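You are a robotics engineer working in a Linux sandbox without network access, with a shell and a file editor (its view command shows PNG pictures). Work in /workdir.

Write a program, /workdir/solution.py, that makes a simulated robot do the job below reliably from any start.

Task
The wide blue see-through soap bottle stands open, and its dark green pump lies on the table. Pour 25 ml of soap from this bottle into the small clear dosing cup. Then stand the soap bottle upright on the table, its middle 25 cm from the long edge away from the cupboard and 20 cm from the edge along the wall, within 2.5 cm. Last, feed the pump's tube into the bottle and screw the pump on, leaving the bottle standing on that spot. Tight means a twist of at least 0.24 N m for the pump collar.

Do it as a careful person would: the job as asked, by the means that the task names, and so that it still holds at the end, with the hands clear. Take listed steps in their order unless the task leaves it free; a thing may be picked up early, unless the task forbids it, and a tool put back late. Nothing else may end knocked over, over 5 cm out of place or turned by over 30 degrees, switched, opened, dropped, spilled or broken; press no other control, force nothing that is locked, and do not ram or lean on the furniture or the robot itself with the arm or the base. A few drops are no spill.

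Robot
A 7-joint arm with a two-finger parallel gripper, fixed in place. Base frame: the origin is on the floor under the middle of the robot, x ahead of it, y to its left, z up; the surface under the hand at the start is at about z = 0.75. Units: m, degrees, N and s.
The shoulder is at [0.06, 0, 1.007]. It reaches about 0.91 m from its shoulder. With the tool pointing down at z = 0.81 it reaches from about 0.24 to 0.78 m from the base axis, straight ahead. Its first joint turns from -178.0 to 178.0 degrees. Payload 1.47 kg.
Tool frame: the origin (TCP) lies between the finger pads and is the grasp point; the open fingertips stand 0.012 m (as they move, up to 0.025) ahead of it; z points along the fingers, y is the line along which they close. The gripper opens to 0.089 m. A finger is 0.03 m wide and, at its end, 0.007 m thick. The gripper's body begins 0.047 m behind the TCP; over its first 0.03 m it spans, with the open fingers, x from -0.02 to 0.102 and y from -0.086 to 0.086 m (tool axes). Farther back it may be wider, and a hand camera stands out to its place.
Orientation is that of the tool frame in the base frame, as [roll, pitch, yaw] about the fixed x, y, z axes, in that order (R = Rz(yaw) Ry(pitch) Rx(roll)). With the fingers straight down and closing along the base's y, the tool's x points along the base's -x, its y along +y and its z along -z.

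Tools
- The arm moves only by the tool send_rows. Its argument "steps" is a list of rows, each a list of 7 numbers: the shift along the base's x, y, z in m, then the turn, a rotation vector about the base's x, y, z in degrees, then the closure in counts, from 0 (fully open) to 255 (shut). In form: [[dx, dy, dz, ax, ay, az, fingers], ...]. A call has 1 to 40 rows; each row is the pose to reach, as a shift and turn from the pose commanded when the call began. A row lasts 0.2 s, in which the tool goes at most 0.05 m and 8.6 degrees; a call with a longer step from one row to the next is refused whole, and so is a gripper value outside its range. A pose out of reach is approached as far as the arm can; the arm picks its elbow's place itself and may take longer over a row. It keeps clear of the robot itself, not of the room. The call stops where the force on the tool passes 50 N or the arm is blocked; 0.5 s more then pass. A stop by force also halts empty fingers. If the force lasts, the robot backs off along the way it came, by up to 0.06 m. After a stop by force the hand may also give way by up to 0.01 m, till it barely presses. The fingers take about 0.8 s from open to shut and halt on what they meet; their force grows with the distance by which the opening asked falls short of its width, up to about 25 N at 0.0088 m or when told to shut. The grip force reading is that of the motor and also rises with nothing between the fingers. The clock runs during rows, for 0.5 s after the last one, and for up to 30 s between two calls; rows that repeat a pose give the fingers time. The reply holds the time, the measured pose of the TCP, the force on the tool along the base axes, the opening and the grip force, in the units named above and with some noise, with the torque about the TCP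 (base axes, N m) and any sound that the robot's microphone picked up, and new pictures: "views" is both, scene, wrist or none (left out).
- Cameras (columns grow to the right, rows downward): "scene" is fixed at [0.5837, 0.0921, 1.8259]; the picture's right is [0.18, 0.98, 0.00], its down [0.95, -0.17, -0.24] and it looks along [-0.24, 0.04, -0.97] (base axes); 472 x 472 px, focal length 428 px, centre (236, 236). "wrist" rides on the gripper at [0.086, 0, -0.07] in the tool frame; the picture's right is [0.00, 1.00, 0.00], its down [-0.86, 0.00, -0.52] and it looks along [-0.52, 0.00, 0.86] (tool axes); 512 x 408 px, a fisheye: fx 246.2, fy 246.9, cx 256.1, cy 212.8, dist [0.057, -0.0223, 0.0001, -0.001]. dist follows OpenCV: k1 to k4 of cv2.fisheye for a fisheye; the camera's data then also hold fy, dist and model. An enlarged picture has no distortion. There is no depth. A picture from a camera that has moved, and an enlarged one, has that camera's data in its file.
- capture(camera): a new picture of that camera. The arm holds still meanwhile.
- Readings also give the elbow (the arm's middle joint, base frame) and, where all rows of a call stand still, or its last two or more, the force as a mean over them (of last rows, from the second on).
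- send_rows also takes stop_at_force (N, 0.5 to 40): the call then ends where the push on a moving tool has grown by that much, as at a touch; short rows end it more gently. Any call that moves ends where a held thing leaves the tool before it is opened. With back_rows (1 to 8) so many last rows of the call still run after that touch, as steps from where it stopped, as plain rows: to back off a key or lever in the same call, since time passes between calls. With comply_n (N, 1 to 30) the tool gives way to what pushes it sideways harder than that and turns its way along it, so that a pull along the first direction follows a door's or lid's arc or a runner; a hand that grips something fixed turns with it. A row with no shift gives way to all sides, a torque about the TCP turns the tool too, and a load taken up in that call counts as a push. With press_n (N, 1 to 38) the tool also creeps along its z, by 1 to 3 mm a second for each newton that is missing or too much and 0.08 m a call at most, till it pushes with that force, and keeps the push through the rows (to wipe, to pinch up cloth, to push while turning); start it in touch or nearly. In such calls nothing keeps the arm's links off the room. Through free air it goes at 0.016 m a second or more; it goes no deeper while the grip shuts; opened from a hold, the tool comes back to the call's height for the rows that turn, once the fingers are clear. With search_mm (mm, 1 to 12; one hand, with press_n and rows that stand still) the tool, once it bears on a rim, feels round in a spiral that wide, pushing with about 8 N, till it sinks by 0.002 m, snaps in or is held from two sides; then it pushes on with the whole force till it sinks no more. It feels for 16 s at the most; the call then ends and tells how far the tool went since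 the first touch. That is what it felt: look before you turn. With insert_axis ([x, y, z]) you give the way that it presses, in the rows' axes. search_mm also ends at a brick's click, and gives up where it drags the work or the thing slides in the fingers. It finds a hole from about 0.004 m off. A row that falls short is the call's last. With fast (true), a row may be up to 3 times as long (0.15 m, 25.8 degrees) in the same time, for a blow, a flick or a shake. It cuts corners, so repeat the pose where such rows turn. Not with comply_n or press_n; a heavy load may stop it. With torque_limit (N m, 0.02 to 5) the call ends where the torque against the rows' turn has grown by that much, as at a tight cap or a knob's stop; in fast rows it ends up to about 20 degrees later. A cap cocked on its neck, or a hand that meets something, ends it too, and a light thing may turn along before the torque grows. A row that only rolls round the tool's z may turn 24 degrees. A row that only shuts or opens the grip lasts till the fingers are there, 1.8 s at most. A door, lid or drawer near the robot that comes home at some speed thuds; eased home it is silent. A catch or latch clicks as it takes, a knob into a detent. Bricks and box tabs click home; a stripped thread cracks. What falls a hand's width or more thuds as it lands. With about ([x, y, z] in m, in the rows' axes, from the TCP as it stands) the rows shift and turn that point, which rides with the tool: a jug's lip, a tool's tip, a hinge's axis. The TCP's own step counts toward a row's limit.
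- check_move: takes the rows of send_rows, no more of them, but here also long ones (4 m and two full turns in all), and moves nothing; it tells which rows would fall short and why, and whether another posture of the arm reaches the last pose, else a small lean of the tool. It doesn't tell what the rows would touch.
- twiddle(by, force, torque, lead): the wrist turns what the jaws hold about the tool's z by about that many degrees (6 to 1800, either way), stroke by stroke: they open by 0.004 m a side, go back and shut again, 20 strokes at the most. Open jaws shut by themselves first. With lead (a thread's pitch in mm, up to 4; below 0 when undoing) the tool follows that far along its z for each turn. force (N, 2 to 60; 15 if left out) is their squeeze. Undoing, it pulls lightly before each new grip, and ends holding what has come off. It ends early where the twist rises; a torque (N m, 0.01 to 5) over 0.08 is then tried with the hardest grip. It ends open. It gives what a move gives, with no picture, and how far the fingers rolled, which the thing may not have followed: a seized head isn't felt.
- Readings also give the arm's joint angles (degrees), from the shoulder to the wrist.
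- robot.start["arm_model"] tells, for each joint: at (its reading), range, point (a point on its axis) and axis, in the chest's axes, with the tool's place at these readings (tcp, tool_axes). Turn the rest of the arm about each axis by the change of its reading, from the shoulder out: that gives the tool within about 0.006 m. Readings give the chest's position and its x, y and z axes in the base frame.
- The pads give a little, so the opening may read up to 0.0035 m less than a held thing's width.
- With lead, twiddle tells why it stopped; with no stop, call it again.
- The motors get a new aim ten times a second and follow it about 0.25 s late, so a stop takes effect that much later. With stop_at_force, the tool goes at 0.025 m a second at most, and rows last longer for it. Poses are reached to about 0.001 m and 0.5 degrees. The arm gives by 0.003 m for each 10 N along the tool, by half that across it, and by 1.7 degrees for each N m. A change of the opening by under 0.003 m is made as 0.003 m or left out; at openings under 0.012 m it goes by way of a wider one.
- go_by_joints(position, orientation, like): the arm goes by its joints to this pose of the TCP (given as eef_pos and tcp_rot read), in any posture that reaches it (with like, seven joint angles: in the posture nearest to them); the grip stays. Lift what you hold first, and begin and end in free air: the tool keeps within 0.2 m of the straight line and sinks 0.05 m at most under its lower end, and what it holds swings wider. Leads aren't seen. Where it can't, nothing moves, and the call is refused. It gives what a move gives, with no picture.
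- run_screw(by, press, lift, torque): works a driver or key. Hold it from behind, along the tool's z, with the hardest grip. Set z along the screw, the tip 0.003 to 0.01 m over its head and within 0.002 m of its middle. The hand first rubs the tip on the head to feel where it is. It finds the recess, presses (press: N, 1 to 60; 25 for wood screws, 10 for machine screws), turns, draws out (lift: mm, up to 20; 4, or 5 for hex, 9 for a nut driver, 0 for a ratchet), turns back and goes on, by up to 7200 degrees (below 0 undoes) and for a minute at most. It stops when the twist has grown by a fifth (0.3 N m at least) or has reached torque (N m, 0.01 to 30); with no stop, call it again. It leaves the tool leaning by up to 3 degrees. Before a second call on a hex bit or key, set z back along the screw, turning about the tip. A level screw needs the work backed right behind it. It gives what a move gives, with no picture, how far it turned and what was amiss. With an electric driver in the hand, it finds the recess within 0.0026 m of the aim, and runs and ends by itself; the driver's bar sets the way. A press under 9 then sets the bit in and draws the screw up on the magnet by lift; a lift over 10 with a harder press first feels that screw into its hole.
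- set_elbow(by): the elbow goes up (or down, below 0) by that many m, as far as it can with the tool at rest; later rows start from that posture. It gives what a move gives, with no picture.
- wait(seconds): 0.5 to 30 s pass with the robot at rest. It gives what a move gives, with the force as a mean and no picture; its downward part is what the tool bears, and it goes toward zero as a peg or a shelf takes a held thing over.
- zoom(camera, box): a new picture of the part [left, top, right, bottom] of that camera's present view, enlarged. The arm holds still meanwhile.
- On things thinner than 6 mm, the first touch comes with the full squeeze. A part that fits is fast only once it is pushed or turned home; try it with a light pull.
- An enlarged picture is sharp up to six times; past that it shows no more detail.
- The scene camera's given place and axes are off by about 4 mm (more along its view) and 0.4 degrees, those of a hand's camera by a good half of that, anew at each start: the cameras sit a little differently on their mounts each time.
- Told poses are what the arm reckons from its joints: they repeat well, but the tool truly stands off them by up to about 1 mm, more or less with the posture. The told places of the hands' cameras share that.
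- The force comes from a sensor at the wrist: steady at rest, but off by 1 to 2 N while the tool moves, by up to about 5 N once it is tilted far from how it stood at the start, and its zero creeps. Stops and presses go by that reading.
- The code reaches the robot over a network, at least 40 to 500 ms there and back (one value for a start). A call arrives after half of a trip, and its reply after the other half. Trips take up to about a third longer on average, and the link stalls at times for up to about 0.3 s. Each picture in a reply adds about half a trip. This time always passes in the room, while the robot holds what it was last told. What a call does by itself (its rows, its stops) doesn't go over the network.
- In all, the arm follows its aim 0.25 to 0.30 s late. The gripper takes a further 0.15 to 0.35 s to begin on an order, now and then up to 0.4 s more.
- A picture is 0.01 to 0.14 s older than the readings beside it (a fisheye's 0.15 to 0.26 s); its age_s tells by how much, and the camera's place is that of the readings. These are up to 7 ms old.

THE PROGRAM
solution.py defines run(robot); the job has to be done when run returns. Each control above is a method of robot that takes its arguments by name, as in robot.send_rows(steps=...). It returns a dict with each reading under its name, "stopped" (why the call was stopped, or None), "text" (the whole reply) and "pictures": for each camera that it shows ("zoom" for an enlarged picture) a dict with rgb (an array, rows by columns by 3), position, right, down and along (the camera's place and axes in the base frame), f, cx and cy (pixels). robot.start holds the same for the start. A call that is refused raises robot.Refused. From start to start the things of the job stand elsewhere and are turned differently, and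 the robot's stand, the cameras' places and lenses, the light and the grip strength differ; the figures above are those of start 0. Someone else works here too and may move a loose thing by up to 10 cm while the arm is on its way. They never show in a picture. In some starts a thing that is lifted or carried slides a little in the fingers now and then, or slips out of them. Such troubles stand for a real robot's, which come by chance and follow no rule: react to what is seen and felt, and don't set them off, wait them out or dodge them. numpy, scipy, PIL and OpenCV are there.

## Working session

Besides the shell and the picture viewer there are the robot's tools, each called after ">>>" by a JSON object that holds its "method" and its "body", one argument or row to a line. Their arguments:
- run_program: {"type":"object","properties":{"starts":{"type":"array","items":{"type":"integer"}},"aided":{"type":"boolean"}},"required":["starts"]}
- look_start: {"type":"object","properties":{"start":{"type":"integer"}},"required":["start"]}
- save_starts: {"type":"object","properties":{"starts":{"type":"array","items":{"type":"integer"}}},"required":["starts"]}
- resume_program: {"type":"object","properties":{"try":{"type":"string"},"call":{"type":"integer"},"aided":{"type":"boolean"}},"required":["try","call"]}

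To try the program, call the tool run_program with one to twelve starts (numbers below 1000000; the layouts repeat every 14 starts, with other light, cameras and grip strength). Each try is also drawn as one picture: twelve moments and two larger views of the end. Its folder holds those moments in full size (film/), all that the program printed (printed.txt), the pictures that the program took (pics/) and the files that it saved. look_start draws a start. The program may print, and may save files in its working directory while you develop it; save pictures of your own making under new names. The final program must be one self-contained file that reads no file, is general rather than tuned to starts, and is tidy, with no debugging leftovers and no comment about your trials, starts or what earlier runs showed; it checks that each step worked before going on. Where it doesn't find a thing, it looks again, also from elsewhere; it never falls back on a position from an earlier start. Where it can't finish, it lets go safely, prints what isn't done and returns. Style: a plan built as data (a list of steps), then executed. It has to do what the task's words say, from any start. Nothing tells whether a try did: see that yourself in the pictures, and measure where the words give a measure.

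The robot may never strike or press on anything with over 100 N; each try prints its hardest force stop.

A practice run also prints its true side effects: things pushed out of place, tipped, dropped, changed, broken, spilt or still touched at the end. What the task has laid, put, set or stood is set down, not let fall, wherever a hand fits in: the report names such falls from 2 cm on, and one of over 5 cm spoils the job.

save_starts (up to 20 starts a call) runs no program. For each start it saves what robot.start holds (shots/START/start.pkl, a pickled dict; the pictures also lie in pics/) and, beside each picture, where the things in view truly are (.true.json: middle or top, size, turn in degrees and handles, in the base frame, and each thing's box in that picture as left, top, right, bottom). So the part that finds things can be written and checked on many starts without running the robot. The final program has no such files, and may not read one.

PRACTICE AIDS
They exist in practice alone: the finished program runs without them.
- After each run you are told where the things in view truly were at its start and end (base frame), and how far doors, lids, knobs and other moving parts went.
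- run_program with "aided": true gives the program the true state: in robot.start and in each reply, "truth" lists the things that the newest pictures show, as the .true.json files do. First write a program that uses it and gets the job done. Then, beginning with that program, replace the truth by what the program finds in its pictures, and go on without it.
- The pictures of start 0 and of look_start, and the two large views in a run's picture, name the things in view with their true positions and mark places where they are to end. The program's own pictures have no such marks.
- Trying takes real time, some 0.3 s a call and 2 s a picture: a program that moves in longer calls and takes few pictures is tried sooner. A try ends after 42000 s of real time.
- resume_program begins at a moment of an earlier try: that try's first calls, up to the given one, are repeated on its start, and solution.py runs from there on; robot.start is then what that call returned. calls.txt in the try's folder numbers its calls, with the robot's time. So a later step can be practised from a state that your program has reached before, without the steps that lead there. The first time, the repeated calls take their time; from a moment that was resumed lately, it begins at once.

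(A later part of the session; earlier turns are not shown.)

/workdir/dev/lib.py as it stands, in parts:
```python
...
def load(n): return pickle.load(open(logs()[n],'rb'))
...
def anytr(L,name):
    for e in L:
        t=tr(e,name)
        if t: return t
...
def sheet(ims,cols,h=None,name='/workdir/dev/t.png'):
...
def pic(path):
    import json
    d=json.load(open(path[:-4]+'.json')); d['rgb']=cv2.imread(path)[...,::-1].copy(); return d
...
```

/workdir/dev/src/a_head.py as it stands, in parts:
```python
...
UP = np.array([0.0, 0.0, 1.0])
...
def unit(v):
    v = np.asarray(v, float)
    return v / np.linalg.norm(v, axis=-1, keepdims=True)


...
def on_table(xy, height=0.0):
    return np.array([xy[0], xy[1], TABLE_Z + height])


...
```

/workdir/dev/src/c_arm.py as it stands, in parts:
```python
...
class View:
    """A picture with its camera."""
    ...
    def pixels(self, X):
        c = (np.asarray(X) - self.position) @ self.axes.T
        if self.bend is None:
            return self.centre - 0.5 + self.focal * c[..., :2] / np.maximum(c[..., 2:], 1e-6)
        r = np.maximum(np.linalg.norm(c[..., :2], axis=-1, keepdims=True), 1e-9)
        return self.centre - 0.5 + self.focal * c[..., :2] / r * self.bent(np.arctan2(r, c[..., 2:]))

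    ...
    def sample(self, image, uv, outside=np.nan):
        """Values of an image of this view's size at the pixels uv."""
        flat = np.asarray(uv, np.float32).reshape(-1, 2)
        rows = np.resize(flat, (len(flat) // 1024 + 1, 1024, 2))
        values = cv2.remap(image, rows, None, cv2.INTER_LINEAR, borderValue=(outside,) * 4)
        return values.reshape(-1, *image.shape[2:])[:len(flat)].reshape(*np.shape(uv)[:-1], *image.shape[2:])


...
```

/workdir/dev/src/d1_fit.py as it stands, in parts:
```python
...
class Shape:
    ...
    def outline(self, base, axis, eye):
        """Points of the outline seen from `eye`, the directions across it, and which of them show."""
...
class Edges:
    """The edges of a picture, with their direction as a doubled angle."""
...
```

```bash
cd /workdir && cat dev/e8.py; echo -----; cat dev/v10.py; echo -----; cat dev/v11.py; ls runs
```

```text
def run(robot):
    T={t['name']:t for t in robot.start['truth']}
    room=Room(); room.wall=(np.array([0,1.]),T['table top']['top'][1]+0.625)
    A=Arm(robot,room); log=[]
    BALLS=np.vstack([HAND_BALLS,FINGER_BALLS])
    def keep(tag,r,cam):
        log.append(dict(tag=tag,pic=r['pictures'][cam],truth=r['truth'],pose=tuple(A.pose),opening=A.opening))
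        for t in r['truth']: T[t['name']]=t
    orig=A.call
    tag=['']
    def call(c,**k):
        r=orig(c,**k)
        for cam in r.get('pictures',{}): keep(tag[0]+':'+cam,r,cam)
        return r
    A.call=call
    keep('start:scene',robot.start,'scene'); keep('start:wrist',robot.start,'wrist')
    def reach(paths,ignore=()):
        for c in A.planner.choices(paths,A.q,BALLS,ignore)[:6]:
            if A.travel(c.q,BALLS): return c.key
            print('no way',c.key,c.q.round())
        print('UNREACHED')
    for i,(x,y) in enumerate([(0.36,0.30),(0.60,0.30),(0.60,-0.10),(0.36,-0.10)]):
        tag[0]=f'survey{i}'
        reach({0:[Pose(np.array([x,y,1.10]),hand_axes(180,90))]}) ; A.picture()
        if i in (0,3): A.picture('scene')
    b=np.array(T['soap pump bottle']['centre']); c=np.array(T['dosing cup']['centre'])
    tag[0]='farcup'; A.close_up(c,0.05); tag[0]='farbottle'; A.close_up(b,0.08)
    tt=T['table top']['top']; off=np.array([tt[0]-0.75,tt[1]-0.025,0])
    room.unseen_top=TABLE_Z
    room.things={'s':[(0.623+off[0],0.496+off[1],0.02,0.12),(0.685+off[0],0.486+off[1],0.02,0.135),(0.7+off[0],-0.35+off[1],0.1,0.1),(0.64+off[0],-0.15+off[1],0.025,0.035),(0.77+off[0],-0.15+off[1],0.055,0.035)],'cup':[(*c[:2],0.025,0.05)],'bottle':[(*b[:2],0.033,0.11),(*b[:2],0.013,0.134)]}
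    col=np.array([0.7034,0.237,0.765])+off
    R=hand_axes(90,55); tag[0]='pump'
    reach({0:[Pose(col-0.14*R[:,2]+[0.01,0.0,0.02],R)]}); A.picture(); A.close_up(col+[0,0.035,0],0.09)
    tag[0]='cup'; c=np.array(T['dosing cup']['centre'])
    k=reach({az:[Pose(on_table(c,0.17)-0.06*heading(az),hand_axes(az,80))] for az in range(-180,180,30)}); A.picture(); A.close_up(c,0.05)
    def gp(b,az):
        R=hand_axes(az,35); g=on_table(b,0.078)-0.004*R[:,2]; h=heading(az)
        return [Pose(g-0.08*h+0.09*UP,R),Pose(g-0.08*h+0.02*UP,R),Pose(g-0.04*h,R),Pose(g,R),Pose(g+0.07*UP,R)]
    for k in range(3):
        b=np.array(T['soap pump bottle']['centre']); room.things['bottle']=[(*b[:2],0.033,0.11),(*b[:2],0.013,0.134)]
        tag[0]='hover'
        az=reach({az:gp(b,az) for az in range(-180,180,15)},['bottle']); say(A,f'hover {az}'); A.picture()
        b2=np.array(T['soap pump bottle']['centre']); A.close_up(b2,0.08)
        if np.linalg.norm(b2-b)<0.005: break
        print('MOVED',b,b2)
    P=gp(b2,az); tag[0]='pre'; A.move(P[1]); A.picture(); f0=A.rest(1.5); b3=np.array(T['soap pump bottle']['centre'])
    if np.linalg.norm(b3-b2)>0.005: print('MOVED LATE',b2,b3)
    else:
        A.follow(between(P[1],P[2],[.3,.7,1])+between(P[2],P[3],[.3,.6,.85,1])); tag[0]='at'; A.close_up(on_table(b,0.134),0.028)
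        A.shut(); A.move(P[4]); f1=A.rest(1.5); say(A,'held'); print('weight',(f0-f1)[2]); tag[0]='held'; A.close_up(on_table(b,0.204),0.028); print(T['soap pump bottle'])
        A.move(shifted(P[3],0.008*UP)); A.line(shifted(P[3],-0.01*UP),stop_at_force=3); A.open_to(0.09); A.move(P[1])
    pickle.dump(log,open('log.pkl','wb'))
-----
exec(open('/workdir/dev/lib.py').read())
ims=[]; rng=np.random.default_rng(0)
for n in logs():
    L=load(n); e=tag(L,'pump:zoom')[0]; v=View(e['pic']); E=Edges(v); t=tr(e,'pump swivel'); o=np.array(t['pivot'])
    ax=heading(89+rng.uniform(-6,6)); g=Lie(on_table(o[:2]+rng.uniform(-.008,.008,2),0.014),ax,np.cross(ax,UP)); t0=time.time()
    px=v.focal[0]/np.linalg.norm(o-v.position)
    x,s=E.fit(lambda r:pump_outline(varied(g,r),v.position),np.zeros(7),[.015,.015,.006,9,0,10,180],0.015*px)
    l=varied(g,x); print(n,((l.base[0]-o)*1000).round(1),l.axis[0].round(3),l.side[0].round(2),round(s,2),round(time.time()-t0,1))
    if n<4: ims.append(draw(v,pump_outline(l,v.position),2)[100:1024,350:700])
for f in ('008_start2/pics/130_zoom','010_start2/pics/138_zoom'):
    v=View(pic(f'/workdir/runs/{f}.png')); E=Edges(v)
    import json; w=View(pic(f'/workdir/runs/{f[:-8]}{int(f[-8:-5])-1}_wrist.png'))
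    L=load(2); A=tag(L,'survey0:wrist')[0]; w0=View(A['pic']); p0,R0=A['pose']
    mp=R0.T@(w0.position-p0); mR=w0.axes@R0
    R=w.axes.T@mR; p=w.position-R@mp
    g=Lie(p+R@[-0.015,0,0.0086],R@unit([0.875,0,0.484]),R[:,1])
    for k in range(3):
        x,s=E.fit(lambda r:pump_outline(varied(g,r),v.position),rng.normal(0,1,7)*[.001,.001,.001,1,1,1,0],[.01,.01,.01,8,8,8,180],30)
        l=varied(g,x); tip=l.base[0]+0.127*l.axis[0]+0.0045*l.side[0]
        print(f,(R.T@(l.base[0]-p)*1000).round(1),(R.T@l.axis[0]).round(3),(R.T@l.side[0]).round(2),'tip',(R.T@(tip-p)*1000).round(1),round(s,2))
    ims.append(draw(v,pump_outline(l,v.position),2)[100:1024,350:700])
sheet(ims,6)
-----
exec(open('/workdir/dev/lib.py').read())
obs=[]
for i,n in enumerate(logs()):
    L=load(n)
    for t,k in (('farcup:zoom',0),('cup:zoom',0),('farbottle:zoom',1),('hover:zoom',1),('at:zoom',1),('pump:zoom',2)):
        e=tag(L,t)[0]; v=View(e['pic']); E=Edges(v)
        if k<2:
            b=on_table(anytr(L,('dosing cup','soap pump bottle')[k])['centre']); S=(CUP_SHAPE,BOTTLE_SHAPE)[k]; h=(0.035,0.11)[k]
            x,s=E.fit(lambda r:S.outline(r,UP,v.position),b,[.012]*3,0.012*v.focal[0]/np.linalg.norm(b+h*UP-v.position))
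            X,T=x+h*UP,b+h*UP
        else:
            tt=tr(e,'pump swivel'); o=np.array(tt['pivot']); ax=unit([0.02,0.993,0.115]); g=Lie(o,ax,unit(np.cross(ax,UP)))
            x,s=E.fit(lambda r:pump_outline(varied(g,r),v.position),np.zeros(7),[.01,.01,.01,3,0,3,40],22)
            l=varied(g,x); X,T=l.base[0]+0.015*l.axis[0],o+0.015*ax
        obs.append((i,k,X,T,v.position,e['pose'][1],t,s))
N=len(logs())
def res(p,full=False):
    sc=p[:3]; c=p[3:].reshape(N,6); r=[]
    for i,k,X,T,eye,R,t,s in obs:
        true_eye=eye-R@c[i,:3]/1000
        pred=eye+Rotation.from_rotvec(R@c[i,3:],degrees=True).apply(T-true_eye)*(1+sc[k]/100)
        r.append((X-pred)*1000/(1.5 if 'far' in t else 0.7))
    if full: return np.array(r)
    return np.r_[np.ravel(r),(c/[2.5,2.5,3,.22,.22,.22]).ravel()]
o=optimize.least_squares(res,np.zeros(3+6*N),loss='soft_l1'); p=o.x
cov=np.linalg.inv(o.jac.T@o.jac); print('scale % (model too big)',p[:3],np.sqrt(np.diag(cov)[:3]))
c=p[3:].reshape(N,6); print(c.mean(0),c.std(0)); print(np.c_[list(logs()),c.round(1)])
r=res(p,True)
for t in sorted({x[6] for x in obs}):
    m=[x[6]==t for x in obs]; k=1.5 if 'far' in t else 0.7; print(t,(r[m].mean(0)*k).round(1),(r[m].std(0)*k).round(1),np.round(min(x[7] for x in obs if x[6]==t),2))
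002_start1
003_start2
004_start2
005_start2
006_start2
007_start2
008_start2
009_start2
010_start2
011_start2
012_start2
013_start0
013_start13
014_start1
014_start10
014_start11
014_start12
014_start2
014_start3
014_start4
014_start5
014_start6
014_start7
014_start8
014_start9
```

View /workdir/start0/pics/000_scene.png

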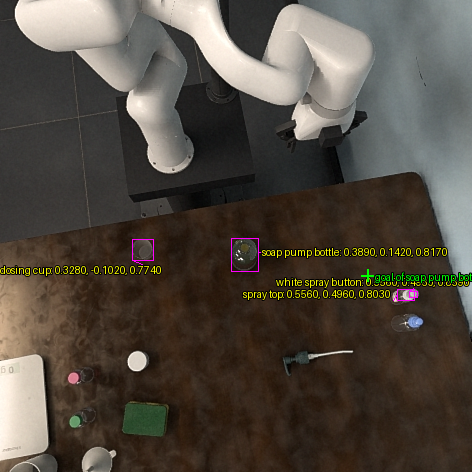

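View /workdir/start0/pics/000_wrist.png

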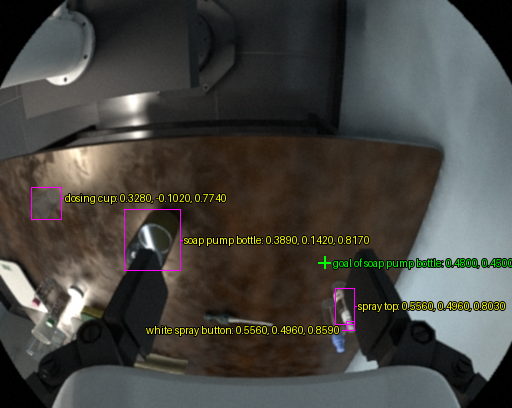

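```bash
cd /workdir && for i in 3 4 5 6 7; do echo "=== e$i"; cat dev/e$i.py; done; ls runs/012_start2 runs/012_start2/pics | head -50
```

```text
=== e3
def run(robot):
    A = Arm(robot); TH=35; az2=0
    R=hand(0,TH); lip = R.T @ (np.array([0.010,0,0.884-0.828-0.002]) + 0.004*R[:,2])
    c=np.array([0.529,0.003])
    def pose(t):
        Rr = hand(az2, TH+t)
        z = max(0.798+0.02, 0.765 + 0.134*math.cos(math.radians(t)) + 0.0225*math.sin(math.radians(t)))
        return np.array([c[0]-0.004, c[1], z]) - Rr@lip, Rr
    for t in np.arange(87.5,98.1,1.5):
        A.follow([pose(t)]); A.say(f'{t}')
        robot.zoom(camera='wrist',box=[126,40,386,300])
        A.call('wait', seconds=3)
        robot.zoom(camera='wrist',box=[126,40,386,300])
    r=A.call('capture',camera='wrist')
    A.follow([pose(t) for t in np.arange(94,80,-4)], views='wrist'); A.say('back')
    robot.zoom(camera='wrist',box=[126,40,386,300])
    A.follow([pose(t) for t in np.arange(78,50,-4)], views='both'); A.say('back')
    zoom_at(robot,'wrist',A.last['pictures']['wrist'],[*c,0.785],70)
    A.call('wait', seconds=2); A.say('back')
    print(A.last['truth'][:2])
=== e4
def run(robot):
    A = Arm(robot); K = Kin(pickle.load(open('/workdir/shots/2/start.pkl','rb'))) if 'arm_model' not in robot.start else Kin(robot.start); TH=35
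    A.go(A.p+[-0.03,0,0.09], hand(0,TH+30)); A.go(A.p+[0,0.03,0.0], hand(10,TH)); A.say('up')
    az=44; R=hand(az,TH); g=np.array([0.53,0.45,0.828])-0.004*R[:,2]
    A.go(g+0.07*UP,R); A.go(g+0.012*UP); A.say('over')
    A.go(g-0.01*UP, stop_at_force=4); A.say('down')
    A.fingers(0); A.say('open'); pumpinfo(A.last)
    A.go(A.p-0.08*heading(az)+0.02*UP, views='wrist'); A.say('back'); pumpinfo(A.last)
    zoom_at(robot,'wrist',A.last['pictures']['wrist'],[0.53,0.45,0.83],110)
    A.go(A.p+0.15*UP)
    # look at the cup's marks, camera low and under the hand
    c=np.array([0.529,0.003,0.775])
    for az in (50,):
        R=hand(az,45)@turn([0,0,1],180); p=c-0.03*heading(az)+0.05*UP
        q=best_ik(K,p+0.12*UP,R); print(q)
        A.joints(p+0.12*UP,R,q); A.go(p,views='wrist'); A.say('cup')
        zoom_at(robot,'wrist',A.last['pictures']['wrist'],c,65)
        A.go(p+0.15*UP)
    a=35; R=hand(90,90-a); col=np.array([0.7034,0.237,0.765])
    p=col+np.array([0,-0.005,0.0145]); q=best_ik(K,p-0.12*R[:,2],R); print(q)
    A.joints(p-0.12*R[:,2],R,q); A.say('pre'); r=A.call('capture',camera='wrist')
    zoom_at(robot,'wrist',r['pictures']['wrist'],col+[0,0.03,0],120)
    A.fingers(110); A.say('half')
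    A.go(p-0.02*R[:,2]); A.go(p, stop_at_force=8, views='wrist'); A.say('at')
    A.fingers(255, views='wrist'); A.say('shut'); pumpinfo(A.last)
    A.go(p+0.2*UP, views='both'); A.say('lift'); pumpinfo(A.last)
    robot.zoom(camera='wrist',box=[106,30,406,330])
import pickle
=== e5
def run(robot):
    room=Room(); room.wall=(np.array([0,1.]),0.65); room.unseen_top=TABLE_Z
    room.things={'s':[(0.623,0.496,0.02,0.12),(0.685,0.486,0.02,0.135)],'cup':[(0.529,0.003,0.025,0.05)],'bottle':[(0.53,0.449,0.033,0.11),(0.53,0.449,0.013,0.134)]}
    A = resumed_arm(robot, room, 2)
    P=A.pose
    t=P.R.T@unit([0.012,0.994,0.107]); piv=P.R.T@(np.array([0.7033,0.224,0.9638])-P.p); print(t,piv)
    held=np.array([[*(piv+t*s),0.015] for s in np.linspace(-0.02,0.12,6)])
    b=np.array([0.5302,0.4492,0.884])
    def at(az,s,off=np.zeros(3)):
        R=hand_axes(az,29)@turn([0,0,1],180); R=turn_onto(R@t,-UP)@R
        return Pose(b+off+UP*s-R@piv,R)
    paths={az:[at(az,s) for s in (0.17,0.1,0.05,0.02)] for az in range(-60,170,15)}
    ch=A.planner.choices(paths,A.q,np.vstack([HAND_BALLS,FINGER_BALLS]),ignore=['bottle'])
    seen=set()
    for c in ch:
        if c.key not in seen: print(round(c.cost,2),c.key,c.q.round(0)); seen.add(c.key)
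    az=ch[0].key
    print(A.travel(ch[0].q,np.vstack([HAND_BALLS,held]))); say(A,'above'); pumpinfo(A.reply)
    A.line(at(az,0.145),views='both'); say(A,'tip'); pumpinfo(A.reply)
    robot.zoom(camera='wrist',box=[106,0,406,300])
    for s in (0.11,0.07,0.04):
        A.line(at(az,s),stop_at_force=3,views='wrist'); say(A,f'{s}'); pumpinfo(A.reply)
    robot.zoom(camera='wrist',box=[176,170,336,330])
    A.line(at(az,0.005),stop_at_force=4,views='wrist'); say(A,f'seat'); pumpinfo(A.reply)
    robot.zoom(camera='wrist',box=[176,170,336,330])
    A.open_to(0.055); A.picture(); say(A,'open'); pumpinfo(A.reply)
    A.line(shifted(A.pose,-0.06*A.pose.R[:,2]),views='wrist'); pumpinfo(A.reply)
    A.close_up(b,0.045)
=== e6
def run(robot):
    room=Room(); room.wall=(np.array([0,1.]),0.65); room.unseen_top=TABLE_Z
    room.things={'s':[(0.623,0.496,0.02,0.12),(0.685,0.486,0.02,0.135)],'cup':[(0.529,0.003,0.025,0.05)],'bottle':[(0.53,0.449,0.033,0.11),(0.53,0.449,0.04,0.175)]}
    A = resumed_arm(robot, room, 2)
    b=np.array([0.531,0.450,0.890])
    A.open_to(0.06)
    A.line(shifted(A.pose,0.12*UP))
    az=168
    top=Pose(b+0.08*UP,hand_axes(az,90))
    q,ok=A.linkage.solve(top.p[None],top.R[None],np.array([[44,10,0,100,0,80,-124.]]),40); print(q,ok)
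    print(A.travel(q[0],np.vstack([HAND_BALLS,FINGER_BALLS]))); say(A,'top'); A.picture(); A.close_up(b,0.05)
    for k in range(5):
        A.line(Pose(b,hand_axes(az,90)),stop_at_force=5); say(A,'at'); pumpinfo(A.reply)
        A.shut(); A.picture(); say(A,'shut'); pumpinfo(A.reply)
        A.call('send_rows',steps=[[0,0,0,0,0,0,255]]*5,press_n=18); say(A,'press'); pumpinfo(A.reply)
        A.call('send_rows',steps=[[0,0,0,0,0,-10*i,255] for i in range(1,19)],press_n=18,torque_limit=0.3,views='wrist'); say(A,'turn'); pumpinfo(A.reply)
        st=A.reply['stopped']; z=A.pose.p[2]
        A.open_to(0.06); say(A,'open'); pumpinfo(A.reply)
        A.line(shifted(A.pose,0.06*UP)); pumpinfo(A.reply)
        if st: break
        A.line(Pose(b+0.06*UP,hand_axes(az-90,90))); A.line(Pose(b+0.06*UP,hand_axes(az,90)),views='wrist')
=== e7
def run(robot):
    room=Room(); room.wall=(np.array([0,1.]),0.65); room.unseen_top=TABLE_Z
    A = resumed_arm(robot, room, 2)
    b=np.array([0.531,0.452,0.887]); az=170
    A.line(Pose(b+0.06*UP,hand_axes(az-90,90))); A.line(Pose(b+0.06*UP,hand_axes(az,90)))
    A.line(Pose(b,hand_axes(az,90)),stop_at_force=5); A.shut(); A.rest(1); say(A,'shut'); pumpinfo(A.reply)
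    for F in (25,32,38):
        A.call('send_rows',steps=[[0,0,0,0,0,0,255]]*10,press_n=F); say(A,f'press{F}'); pumpinfo(A.reply)
        for k in range(3):
            A.call('send_rows',steps=[[0,0,0,0,0,-2*i,255] for i in range(1,9)],press_n=F); say(A,'turn'); pumpinfo(A.reply)
        A.rest(1); say(A,'rest')
    A.close_up(b,0.04)
    for k in range(3):
        A.call('send_rows',steps=[[0,0,-0.001,0,0,0,255]]*2); say(A,'more')
        A.call('send_rows',steps=[[0,0,0,0,0,-2*i,255] for i in range(1,9)]); say(A,'turn'); pumpinfo(A.reply)
    A.open_to(0.06); say(A,'open'); pumpinfo(A.reply)
    A.line(shifted(A.pose,0.06*UP)); pumpinfo(A.reply)
runs/012_start2:
calls.txt
film
film.png
pics
printed.txt
solution.py

runs/012_start2/pics:
234_zoom.json
234_zoom.png
```

```bash
cd /workdir && cat dev/short.sh; for r in 011 012; do echo == $r; cut -c1-230 runs/${r}_start2/printed.txt | tail -40; done
```

```text
#!/bin/bash
sed -E 's/ q \[[^]]*\]//; s/collar centre=[^ ]* [^ ]* [^ ]*//; s/ \| pump now=-?0.0//; s/axis=\[[^]]*\] now=[^ ]*//; s/swivel //; s/ None \{\}//' "$1" | tr '\n' '~' | sed 's/~      / /g' | tr '~' '\n' | cut -c1-${2:-260}
== 011
press t 219.2 [0.5317, 0.4527, 0.8896] [179.7, 0.1, 167.8] q [40.8, 40.7, 4.5, 71.8, -3.0, 67.2, -122.4] F [-1.4, 1.27, 12.63] T [-0.38, 0.18, -0.02] w 0.0271 28.0 None {}
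      collar centre=[0.534, 0.452, 0.828] tilt=0 yaw=-12.0 | swivel pivot=[0.534, 0.452, 0.892] axis=[0.0, 0.0, 1.0] now=0.0 | pump now=-0.0 | bottle centre=[0.534, 0.452, 0.817] tilt=0 yaw=-115.0
turn t 223.4 [0.5349, 0.451, 0.8881] [-179.2, -0.8, -12.1] q [59.3, 42.5, -23.9, 72.6, 17.1, 67.2, 46.8] F [1.9, -0.8, 19.1] T [-0.45, 0.16, 0.03] w 0.0271 28.1 None {}
      collar centre=[0.533, 0.452, 0.826] tilt=1 yaw=168.0 | swivel pivot=[0.533, 0.452, 0.891] axis=[-0.01, -0.01, 1.0] now=0.0 | pump now=-0.0 | bottle centre=[0.533, 0.452, 0.817] tilt=1 yaw=-116.0
open t 225.3 [0.5354, 0.4508, 0.888] [-179.3, -0.7, -12.1] q [59.1, 42.6, -23.7, 72.3, 16.9, 67.5, 46.8] F [-0.49, 0.71, -0.08] T [-0.08, -0.06, 0.0] w 0.0604 0.1 None {}
      collar centre=[0.533, 0.452, 0.826] tilt=0 yaw=168.0 | swivel pivot=[0.533, 0.452, 0.891] axis=[0.0, 0.0, 1.0] now=0.0 | pump now=-0.0 | bottle centre=[0.533, 0.452, 0.817] tilt=0 yaw=-116.0
      collar centre=[0.533, 0.452, 0.826] tilt=0 yaw=168.0 | swivel pivot=[0.533, 0.452, 0.891] axis=[0.0, 0.0, 1.0] now=0.0 | pump now=-0.0 | bottle centre=[0.533, 0.452, 0.817] tilt=0 yaw=-116.0
at t 240.2 [0.5307, 0.4502, 0.89] [-179.8, 0.1, 168.0] q [40.1, 40.5, 5.6, 72.1, -4.1, 67.8, -122.1] F [-0.3, 0.4, -0.1] T [-0.07, -0.05, 0.0] w 0.0604 0.1 None {}
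      collar centre=[0.533, 0.452, 0.826] tilt=0 yaw=168.0 | swivel pivot=[0.533, 0.452, 0.891] axis=[0.0, 0.0, 1.0] now=0.0 | pump now=-0.0 | bottle centre=[0.533, 0.452, 0.817] tilt=0 yaw=-116.0
shut t 241.9 [0.5307, 0.4502, 0.8902] [-179.8, 0.1, 168.0] q [40.1, 40.4, 5.6, 72.1, -4.1, 67.8, -122.1] F [-0.21, 0.61, 0.01] T [-0.06, -0.04, 0.0] w 0.0277 28.0 None {}
      collar centre=[0.533, 0.45, 0.826] tilt=1 yaw=168.0 | swivel pivot=[0.533, 0.449, 0.891] axis=[0.0, -0.02, 1.0] now=0.0 | pump now=-0.0 | bottle centre=[0.533, 0.451, 0.818] tilt=1 yaw=-116.0
press t 243.6 [0.5309, 0.4522, 0.8892] [-180.0, 0.4, 168.0] q [40.2, 40.7, 5.7, 72.0, -4.4, 67.3, -121.9] F [-2.42, -0.3, 13.21] T [-0.37, 0.12, 0.0] w 0.0271 27.6 None {}
      collar centre=[0.533, 0.452, 0.826] tilt=0 yaw=168.0 | swivel pivot=[0.533, 0.452, 0.89] axis=[0.0, 0.0, 1.0] now=0.0 | pump now=-0.0 | bottle centre=[0.533, 0.452, 0.817] tilt=0 yaw=-116.0
turn t 248.6 [0.5349, 0.4504, 0.8882] [-179.3, -0.8, -11.9] q [58.5, 42.3, -22.7, 72.5, 16.1, 67.3, 47.1] F [0.7, -0.5, 18.0] T [-0.4, -0.07, 0.14] w 0.0271 27.6 None {}
      collar centre=[0.533, 0.451, 0.825] tilt=0 yaw=-11.0 | swivel pivot=[0.533, 0.451, 0.89] axis=[0.0, 0.0, 1.0] now=0.0 | pump now=-0.0 | bottle centre=[0.533, 0.451, 0.817] tilt=0 yaw=141.0
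open t 250.5 [0.5349, 0.4507, 0.8883] [-179.4, -0.8, -11.9] q [58.5, 42.3, -22.6, 72.5, 15.9, 67.3, 47.2] F [-0.32, 0.74, -0.01] T [-0.13, -0.02, 0.0] w 0.0604 0.1 None {}
      collar centre=[0.533, 0.451, 0.825] tilt=0 yaw=-11.0 | swivel pivot=[0.533, 0.451, 0.89] axis=[0.0, 0.0, 1.0] now=0.0 | pump now=-0.0 | bottle centre=[0.533, 0.451, 0.817] tilt=0 yaw=141.0
      collar centre=[0.533, 0.451, 0.825] tilt=0 yaw=-11.0 | swivel pivot=[0.533, 0.451, 0.89] axis=[0.0, 0.0, 1.0] now=0.0 | pump now=-0.0 | bottle centre=[0.533, 0.451, 0.817] tilt=0 yaw=141.0
at t 265.3 [0.5317, 0.4497, 0.8889] [-180.0, 0.0, 167.8] q [39.0, 40.6, 7.1, 72.3, -5.0, 67.5, -121.6] F [-0.1, 0.7, -0.2] T [-0.11, -0.01, 0.01] w 0.0604 0.0 None {}
      collar centre=[0.533, 0.451, 0.825] tilt=0 yaw=-11.0 | swivel pivot=[0.533, 0.451, 0.89] axis=[0.0, 0.0, 1.0] now=0.0 | pump now=-0.0 | bottle centre=[0.533, 0.451, 0.817] tilt=0 yaw=141.0
shut t 267.2 [0.5315, 0.4499, 0.8892] [-180.0, 0.1, 167.9] q [38.9, 40.5, 7.1, 72.3, -5.0, 67.4, -121.6] F [-0.29, 1.01, -0.17] T [-0.12, -0.06, 0.01] w 0.0271 27.9 None {}
      collar centre=[0.533, 0.45, 0.826] tilt=1 yaw=-12.0 | swivel pivot=[0.533, 0.449, 0.89] axis=[0.0, -0.01, 1.0] now=0.0 | pump now=-0.0 | bottle centre=[0.533, 0.451, 0.817] tilt=1 yaw=141.0
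press t 269.0 [0.5316, 0.4519, 0.8885] [179.8, 0.4, 167.9] q [39.0, 40.8, 7.2, 72.1, -5.3, 67.1, -121.3] F [-2.63, -0.27, 12.79] T [-0.43, 0.22, 0.0] w 0.0271 27.9 None {}
      collar centre=[0.533, 0.452, 0.825] tilt=0 yaw=-12.0 | swivel pivot=[0.533, 0.452, 0.89] axis=[0.0, 0.0, 1.0] now=0.0 | pump now=-0.0 | bottle centre=[0.533, 0.452, 0.817] tilt=0 yaw=140.0
turn t 273.2 [0.5359, 0.451, 0.8879] [-179.3, -1.2, -11.6] q [57.9, 42.1, -21.6, 72.7, 15.0, 66.6, 47.4] F [1.8, -0.3, 17.5] T [-0.45, -0.05, 0.14] w 0.0271 28.0 None {}
      collar centre=[0.535, 0.451, 0.825] tilt=0 yaw=170.0 | swivel pivot=[0.535, 0.451, 0.89] axis=[0.0, 0.0, 1.0] now=0.0 | pump now=-0.0 | bottle centre=[0.535, 0.451, 0.817] tilt=0 yaw=-37.0
open t 275.1 [0.5357, 0.4508, 0.888] [-179.3, -1.2, -11.6] q [57.9, 41.9, -21.5, 72.9, 14.8, 66.6, 47.5] F [-0.16, 0.63, -0.15] T [-0.1, -0.03, 0.0] w 0.0604 0.0 None {}
      collar centre=[0.535, 0.451, 0.825] tilt=0 yaw=170.0 | swivel pivot=[0.535, 0.451, 0.89] axis=[0.0, 0.0, 1.0] now=0.0 | pump now=-0.0 | bottle centre=[0.535, 0.451, 0.817] tilt=0 yaw=-37.0
      collar centre=[0.535, 0.451, 0.825] tilt=0 yaw=170.0 | swivel pivot=[0.535, 0.451, 0.89] axis=[0.0, 0.0, 1.0] now=0.0 | pump now=-0.0 | bottle centre=[0.535, 0.451, 0.817] tilt=0 yaw=-37.0
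at t 289.9 [0.5311, 0.4502, 0.8901] [-179.7, -0.1, 168.0] q [38.3, 40.9, 8.2, 71.6, -5.8, 68.3, -121.2] F [0.1, 0.7, -0.3] T [-0.12, 0.01, 0.0] w 0.0604 0.0 None {}
      collar centre=[0.535, 0.451, 0.825] tilt=0 yaw=170.0 | swivel pivot=[0.535, 0.451, 0.89] axis=[0.0, 0.0, 1.0] now=0.0 | pump now=-0.0 | bottle centre=[0.535, 0.451, 0.817] tilt=0 yaw=-37.0
shut t 291.5 [0.531, 0.4502, 0.8893] [-179.7, -0.2, 168.0] q [38.3, 40.9, 8.3, 71.6, -5.9, 68.3, -121.2] F [-0.13, 0.96, -0.53] T [-0.13, -0.01, 0.0] w 0.0277 27.7 None {}
      collar centre=[0.535, 0.45, 0.826] tilt=1 yaw=170.0 | swivel pivot=[0.535, 0.449, 0.89] axis=[0.0, -0.01, 1.0] now=0.0 | pump now=-0.0 | bottle centre=[0.535, 0.45, 0.817] tilt=1 yaw=-37.0
press t 293.2 [0.5316, 0.452, 0.8889] [-180.0, 0.2, 168.0] q [38.3, 41.1, 8.4, 71.6, -6.1, 67.7, -121.0] F [-3.13, -0.68, 12.7] T [-0.4, 0.16, -0.01] w 0.0277 28.3 None {}
      collar centre=[0.535, 0.451, 0.825] tilt=0 yaw=170.0 | swivel pivot=[0.535, 0.451, 0.89] axis=[0.0, 0.0, 1.0] now=0.0 | pump now=-0.0 | bottle centre=[0.535, 0.451, 0.817] tilt=0 yaw=-37.0
turn t 298.2 [0.535, 0.4514, 0.8881] [-179.3, -1.1, -11.5] q [57.3, 41.9, -20.6, 72.7, 14.3, 66.7, 47.7] F [0.4, -0.5, 17.2] T [-0.33, -0.03, 0.16] w 0.0277 27.7 None {}
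      collar centre=[0.531, 0.452, 0.825] tilt=0 yaw=-9.0 | swivel pivot=[0.531, 0.452, 0.89] axis=[0.0, 0.0, 1.0] now=0.0 | pump now=-0.0 | bottle centre=[0.531, 0.452, 0.817] tilt=0 yaw=144.0
open t 300.1 [0.5349, 0.4512, 0.8882] [-179.4, -1.1, -11.5] q [57.3, 41.7, -20.5, 72.9, 14.2, 66.7, 47.8] F [0.14, 0.88, -0.33] T [-0.12, 0.05, 0.0] w 0.0604 0.0 None {}
      collar centre=[0.531, 0.452, 0.825] tilt=0 yaw=-9.0 | swivel pivot=[0.531, 0.452, 0.89] axis=[0.0, 0.0, 1.0] now=0.0 | pump now=-0.0 | bottle centre=[0.531, 0.452, 0.817] tilt=0 yaw=144.0
      collar centre=[0.531, 0.452, 0.825] tilt=0 yaw=-9.0 | swivel pivot=[0.531, 0.452, 0.89] axis=[0.0, 0.0, 1.0] now=0.0 | pump now=-0.0 | bottle centre=[0.531, 0.452, 0.817] tilt=0 yaw=144.0
== 012
      collar centre=[0.531, 0.452, 0.825] tilt=0 yaw=-9.0 | swivel pivot=[0.531, 0.452, 0.89] axis=[0.0, 0.0, 1.0] now=0.0 | pump now=-0.0 | bottle centre=[0.531, 0.452, 0.817] tilt=0 yaw=144.0
press25 t 320.8 [0.5328, 0.4538, 0.8876] [179.7, 0.3, 170.2] q [36.3, 41.7, 11.5, 71.3, -8.3, 67.4, -122.2] F [-3.78, -3.24, 20.3] T [-0.42, 0.3, 0.01] w 0.0271 27.0 None {}
      collar centre=[0.533, 0.454, 0.825] tilt=0 yaw=-9.0 | swivel pivot=[0.533, 0.454, 0.89] axis=[0.0, 0.0, 1.0] now=0.0 | pump now=-0.0 | bottle centre=[0.533, 0.454, 0.817] tilt=0 yaw=144.0
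turn t 323.1 [0.5358, 0.4547, 0.8873] [179.1, 0.8, 154.5] q [38.0, 41.4, 8.8, 71.6, -6.8, 66.4, -107.3] F [0.5, -1.1, 25.1] T [-0.48, 0.13, 0.24] w 0.0271 28.0 None {}
      collar centre=[0.536, 0.455, 0.825] tilt=0 yaw=-24.0 | swivel pivot=[0.536, 0.455, 0.89] axis=[0.0, 0.0, 1.0] now=0.0 | pump now=-0.0 | bottle centre=[0.536, 0.455, 0.817] tilt=0 yaw=129.0
turn t 325.3 [0.5362, 0.4543, 0.8871] [179.0, 0.5, 138.3] q [39.8, 41.4, 6.1, 71.5, -4.9, 66.4, -92.0] F [0.7, -1.8, 25.3] T [-0.49, 0.02, 0.23] w 0.0271 28.0 None {}
      collar centre=[0.537, 0.454, 0.825] tilt=0 yaw=-40.0 | swivel pivot=[0.537, 0.454, 0.89] axis=[0.0, 0.0, 1.0] now=0.0 | pump now=-0.0 | bottle centre=[0.537, 0.454, 0.817] tilt=0 yaw=113.0
turn t 327.5 [0.5364, 0.4539, 0.8869] [178.9, 0.0, 122.4] q [41.3, 41.1, 3.6, 71.8, -2.8, 66.1, -77.3] F [1.2, -2.1, 25.3] T [-0.49, 0.21, 0.24] w 0.0277 28.0 None {}
      collar centre=[0.537, 0.454, 0.825] tilt=0 yaw=-56.0 | swivel pivot=[0.537, 0.454, 0.89] axis=[0.0, 0.0, 1.0] now=0.0 | pump now=-0.0 | bottle centre=[0.537, 0.454, 0.817] tilt=0 yaw=98.0
rest t 329.1 [0.5363, 0.4539, 0.8869] [178.9, 0.0, 122.3] q [41.3, 41.1, 3.5, 71.8, -2.8, 66.1, -77.2] F [1.13, -1.98, 25.26] T [-0.49, 0.21, 0.18] w 0.0277 27.5 None {}
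press32 t 331.7 [0.5364, 0.454, 0.8869] [178.9, -0.1, 122.1] q [41.3, 41.2, 3.6, 71.7, -2.7, 66.1, -77.1] F [-2.8, -4.94, 31.13] T [-0.5, 0.28, 0.1] w 0.0277 28.1 None {}
      collar centre=[0.537, 0.454, 0.825] tilt=0 yaw=-56.0 | swivel pivot=[0.537, 0.454, 0.89] axis=[0.0, 0.0, 1.0] now=0.0 | pump now=-0.0 | bottle centre=[0.537, 0.454, 0.817] tilt=0 yaw=97.0
turn t 333.9 [0.537, 0.455, 0.8849] [178.8, -0.4, 106.4] q [43.1, 41.4, 1.0, 71.6, -0.9, 65.8, -62.3] F [-0.5, -2.6, 32.5] T [-0.46, 0.41, 0.25] w 0.0277 28.1 None {}
      collar centre=[0.537, 0.455, 0.825] tilt=0 yaw=-71.0 | swivel pivot=[0.537, 0.455, 0.89] axis=[0.0, 0.0, 1.0] now=0.0 | pump now=-0.0 | bottle centre=[0.537, 0.455, 0.817] tilt=0 yaw=83.0
turn t 336.1 [0.537, 0.4551, 0.8849] [179.0, -1.0, 90.5] q [44.7, 41.2, -1.6, 72.0, 1.2, 65.4, -47.5] F [-0.9, -2.8, 32.1] T [-0.43, 0.39, 0.27] w 0.0277 27.9 None {}
      collar centre=[0.537, 0.455, 0.825] tilt=0 yaw=-87.0 | swivel pivot=[0.537, 0.455, 0.89] axis=[0.0, 0.0, 1.0] now=0.0 | pump now=-0.0 | bottle centre=[0.537, 0.455, 0.817] tilt=0 yaw=67.0
turn t 338.4 [0.5364, 0.4552, 0.885] [179.3, -1.3, 74.7] q [46.5, 41.1, -4.2, 72.3, 3.1, 65.2, -32.6] F [-0.5, -1.8, 31.7] T [-0.37, 0.36, 0.31] w 0.0277 27.9 None {}
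      collar centre=[0.537, 0.455, 0.825] tilt=0 yaw=-102.0 | swivel pivot=[0.537, 0.455, 0.89] axis=[0.0, 0.0, 1.0] now=0.0 | pump now=-0.0 | bottle centre=[0.537, 0.455, 0.817] tilt=0 yaw=51.0
rest t 339.9 [0.5364, 0.4553, 0.885] [179.3, -1.4, 74.3] q [46.5, 41.1, -4.2, 72.4, 3.2, 65.1, -32.2] F [-0.58, -1.61, 31.8] T [-0.32, 0.36, 0.13] w 0.0277 28.4 None {}
press38 t 342.5 [0.5367, 0.4556, 0.8849] [179.4, -1.7, 74.2] q [46.3, 41.1, -4.1, 72.4, 3.4, 64.9, -32.3] F [-2.8, -3.63, 37.36] T [-0.32, 0.52, 0.08] w 0.0277 27.7 None {}
      collar centre=[0.537, 0.456, 0.825] tilt=0 yaw=-103.0 | swivel pivot=[0.537, 0.456, 0.89] axis=[0.0, 0.0, 1.0] now=0.0 | pump now=-0.0 | bottle centre=[0.537, 0.456, 0.817] tilt=0 yaw=51.0
turn t 344.8 [0.537, 0.4583, 0.8846] [179.8, -2.3, 58.7] q [48.2, 41.2, -6.6, 72.5, 5.3, 64.4, -17.7] F [-3.0, -0.8, 37.8] T [-0.12, 0.23, 0.31] w 0.0277 27.8 None {}
      collar centre=[0.537, 0.459, 0.825] tilt=0 yaw=-118.0 | swivel pivot=[0.537, 0.459, 0.89] axis=[0.0, 0.0, 1.0] now=0.0 | pump now=-0.0 | bottle centre=[0.537, 0.459, 0.817] tilt=0 yaw=35.0
turn t 347.0 [0.5382, 0.4592, 0.8846] [-180.0, -2.7, 42.7] q [50.2, 41.3, -9.5, 72.7, 7.0, 63.9, -2.5] F [-1.4, -0.2, 38.3] T [-0.16, 0.01, 0.28] w 0.0277 27.6 None {}
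      collar centre=[0.538, 0.459, 0.825] tilt=0 yaw=-134.0 | swivel pivot=[0.538, 0.459, 0.89] axis=[0.0, 0.0, 1.0] now=0.0 | pump now=-0.0 | bottle centre=[0.538, 0.459, 0.817] tilt=0 yaw=20.0
turn t 349.7 [0.5395, 0.4582, 0.8848] [-179.7, -2.8, 26.7] q [52.0, 41.3, -12.2, 73.1, 8.4, 63.8, 12.7] F [-0.7, -0.2, 2.0] T [-0.18, 0.03, -0.03] w 0.0277 28.1 stopped in row 8: the arm was blocked; the commanded pose is now the 
      collar centre=[0.54, 0.459, 0.825] tilt=0 yaw=-150.0 | swivel pivot=[0.54, 0.458, 0.89] axis=[0.0, 0.0, 1.0] now=0.0 | pump now=-0.0 | bottle centre=[0.54, 0.459, 0.817] tilt=0 yaw=4.0
rest t 351.3 [0.5398, 0.4587, 0.8848] [-179.7, -2.9, 26.7] q [52.1, 41.3, -12.2, 72.9, 8.4, 63.7, 12.8] F [-0.29, 0.61, 2.18] T [-0.21, 0.01, -0.03] w 0.0277 27.8 None {'stops so far': 1}
more t 352.4 [0.5398, 0.4587, 0.8848] [-179.7, -2.9, 26.7] q [52.1, 41.4, -12.2, 72.9, 8.4, 63.7, 12.8] F [-0.6, 0.2, 3.3] T [-0.23, 0.04, -0.02] w 0.0277 28.2 None {'stops so far': 1}
turn t 354.7 [0.5402, 0.4588, 0.8849] [-179.8, -3.0, 10.7] q [54.2, 42.0, -15.2, 72.3, 9.6, 64.4, 28.3] F [-0.2, 0.1, 2.8] T [-0.17, 0.06, 0.04] w 0.0277 28.3 None {'stops so far': 1}
      collar centre=[0.541, 0.459, 0.825] tilt=0 yaw=-166.0 | swivel pivot=[0.541, 0.459, 0.89] axis=[0.0, 0.0, 1.0] now=0.0 | pump now=-0.0 | bottle centre=[0.541, 0.459, 0.817] tilt=0 yaw=-12.0
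more t 355.7 [0.5404, 0.459, 0.8849] [-179.8, -3.0, 10.7] q [54.2, 42.1, -15.2, 72.2, 9.6, 64.4, 28.4] F [-0.6, -0.2, 4.3] T [-0.2, 0.08, 0.0] w 0.0277 27.9 None {'stops so far': 1}
turn t 357.9 [0.5406, 0.458, 0.8847] [-179.8, -3.1, -5.2] q [56.1, 42.7, -18.0, 71.6, 11.0, 65.3, 43.7] F [0.4, -0.3, 5.1] T [-0.17, 0.08, 0.04] w 0.0277 28.1 None {'stops so far': 1}
      collar centre=[0.541, 0.458, 0.825] tilt=0 yaw=178.0 | swivel pivot=[0.541, 0.458, 0.89] axis=[0.0, 0.0, 1.0] now=0.0 | pump now=-0.0 | bottle centre=[0.541, 0.458, 0.817] tilt=0 yaw=-28.0
more t 358.9 [0.5407, 0.4585, 0.8847] [-179.8, -3.2, -5.3] q [56.1, 42.8, -18.0, 71.4, 11.0, 65.3, 43.8] F [1.0, 0.2, 6.0] T [-0.17, 0.1, 0.01] w 0.0277 28.0 None {'stops so far': 1}
turn t 361.1 [0.5411, 0.4583, 0.8847] [-179.8, -3.1, -21.1] q [57.7, 44.0, -20.7, 70.0, 12.5, 66.9, 58.9] F [0.1, -0.6, 6.1] T [-0.18, 0.11, 0.06] w 0.0277 27.8 None {'stops so far': 1}
      collar centre=[0.542, 0.458, 0.825] tilt=0 yaw=162.0 | swivel pivot=[0.542, 0.458, 0.89] axis=[0.0, 0.0, 1.0] now=0.0 | pump now=-0.0 | bottle centre=[0.542, 0.458, 0.817] tilt=0 yaw=-44.0
open t 363.4 [0.541, 0.4581, 0.8848] [-179.8, -3.1, -21.2] q [57.7, 43.9, -20.7, 70.0, 12.5, 66.9, 59.0] F [0.17, 0.68, -0.15] T [-0.11, 0.0, 0.0] w 0.0604 0.1 None {'stops so far': 1}
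      collar centre=[0.542, 0.458, 0.825] tilt=0 yaw=162.0 | swivel pivot=[0.542, 0.458, 0.89] axis=[0.0, 0.0, 1.0] now=0.0 | pump now=-0.0 | bottle centre=[0.542, 0.458, 0.817] tilt=0 yaw=-44.0
      collar centre=[0.542, 0.458, 0.825] tilt=0 yaw=162.0 | swivel pivot=[0.542, 0.458, 0.89] axis=[0.0, 0.0, 1.0] now=0.0 | pump now=-0.0 | bottle centre=[0.542, 0.458, 0.817] tilt=0 yaw=-44.0
```

```bash
cd /workdir && grep -h weight runs/01[34]_*/printed.txt | tr '\n' ' '; echo; cat runs/012_start2/calls.txt | head -8; python3 - <<'E'
import json
d=json.load(open('/workdir/runs/007_start2/pics/091_zoom.json')); print(d)
E
cat > dev/v13.py <<'E'
exec(open('/workdir/dev/lib.py').read())
c=on_table(anytr(load(2),'dosing cup')['centre']); ims=[]
for f in sorted(glob.glob('/workdir/runs/007_start2/pics/*zoom.png'))[:-1:2]:
    v=View(pic(f)); E=Edges(v)
    b,s=E.fit(lambda r:CUP_SHAPE.outline(r,UP,v.position),c,[.012]*3,40)
    H,A=np.meshgrid(np.arange(0,0.048,0.0001),np.radians(np.r_[-50:-12,13:51]),indexing='ij')
    away=unit((b-v.position)*[1,1,0]); out=np.cos(A)[...,None]*away+np.sin(A)[...,None]*np.cross(UP,away)
    im=v.sample(v.rgb,v.pixels(b+H[...,None]*UP+(0.01765+0.127*H)[...,None]*out),0)
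    r,g,bl=np.moveaxis(np.log(im+4),-1,0)
    print(f[-12:-9],'y',np.median((r+g)/2-bl,axis=1)[10::40].round(2)); print('    f',np.median(g-bl-1.1*(r-g),axis=1)[10::40].round(2))
    ims.append(v.rgb)
sheet(ims,5,300)
E
python3 dev/v13.py
```

```text
weight 1.85 weight 1.9200000000000002 weight 2.07 weight 1.8 weight 1.96 weight 2.4 weight 1.9900000000000002 weight 2.08 weight 2.49 weight 2.0300000000000002 weight 2.18 weight 2.27 weight 2.01 
1 3.6 s go_by_joints
2 5.6 s send_rows
3 5.8 s zoom
4 5.9 s zoom
5 8.5 s wait
6 9.7 s send_rows
7 11.2 s send_rows
8 13.4 s send_rows
{'position': [0.5863, 0.0025, 0.8336], 'right': [0.0026, -1.0, 0.0004], 'down': [-0.3016, -0.0004, 0.9535], 'along': [-0.9535, -0.0025, -0.3016], 'f': 372.2, 'cx': 256.0, 'cy': 351.1, 'age_s': 0.181}
061 y [-0.02  0.02  0.02  0.01  0.    0.    0.   -0.01 -0.01 -0.01 -0.02 -0.02]
    f [-0.02 -0.03 -0.04 -0.03 -0.03 -0.03 -0.03 -0.03 -0.03 -0.03 -0.03 -0.02]
066 y [-0.02  0.01  0.02  0.01  0.    0.   -0.   -0.   -0.01 -0.01 -0.02 -0.02]
    f [-0.02 -0.03 -0.03 -0.03 -0.03 -0.03 -0.03 -0.03 -0.03 -0.03 -0.03 -0.02]
070 y [-0.01 -0.01  0.01  0.01  0.    0.    0.   -0.01 -0.   -0.01 -0.01 -0.02]
    f [-0.   -0.02 -0.03 -0.03 -0.03 -0.03 -0.03 -0.03 -0.03 -0.03 -0.02 -0.03]
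075 y [ 0.35  0.3   0.01  0.01  0.01 -0.    0.   -0.   -0.   -0.01 -0.01 -0.02]
    f [ 0.25  0.22 -0.02 -0.03 -0.03 -0.03 -0.03 -0.03 -0.03 -0.03 -0.03 -0.02]
080 y [ 0.34  0.36  0.4   0.82  0.02  0.   -0.   -0.   -0.01 -0.01 -0.01 -0.02]
    f [ 0.26  0.26  0.29  0.66 -0.02 -0.03 -0.03 -0.03 -0.03 -0.03 -0.02 -0.02]
084 y [ 0.41  0.41  0.39  0.82  0.83  0.83  0.01 -0.   -0.01 -0.01 -0.01 -0.02]
    f [ 0.29  0.3   0.29  0.65  0.66  0.67 -0.02 -0.03 -0.03 -0.03 -0.02 -0.03]
089 y [ 0.42  0.44  0.35  0.68  0.83  0.83  0.83 -0.   -0.   -0.01 -0.01 -0.02]
    f [ 0.3   0.31  0.25  0.55  0.67  0.67  0.67 -0.03 -0.02 -0.03 -0.03 -0.02]
094 y [ 0.42  0.43  0.43  0.4   0.82  0.83  0.83  0.82  0.05 -0.01 -0.01 -0.02]
    f [ 0.3   0.31  0.31  0.28  0.65  0.67  0.67  0.66  0.01 -0.03 -0.02 -0.03]
099 y [ 0.78  0.77  0.77  0.77  0.77  0.76  0.76  0.78  0.83  0.83  0.03 -0.02]
    f [ 0.62  0.61  0.62  0.61  0.62  0.6   0.6   0.62  0.66  0.65  0.01 -0.02]
```

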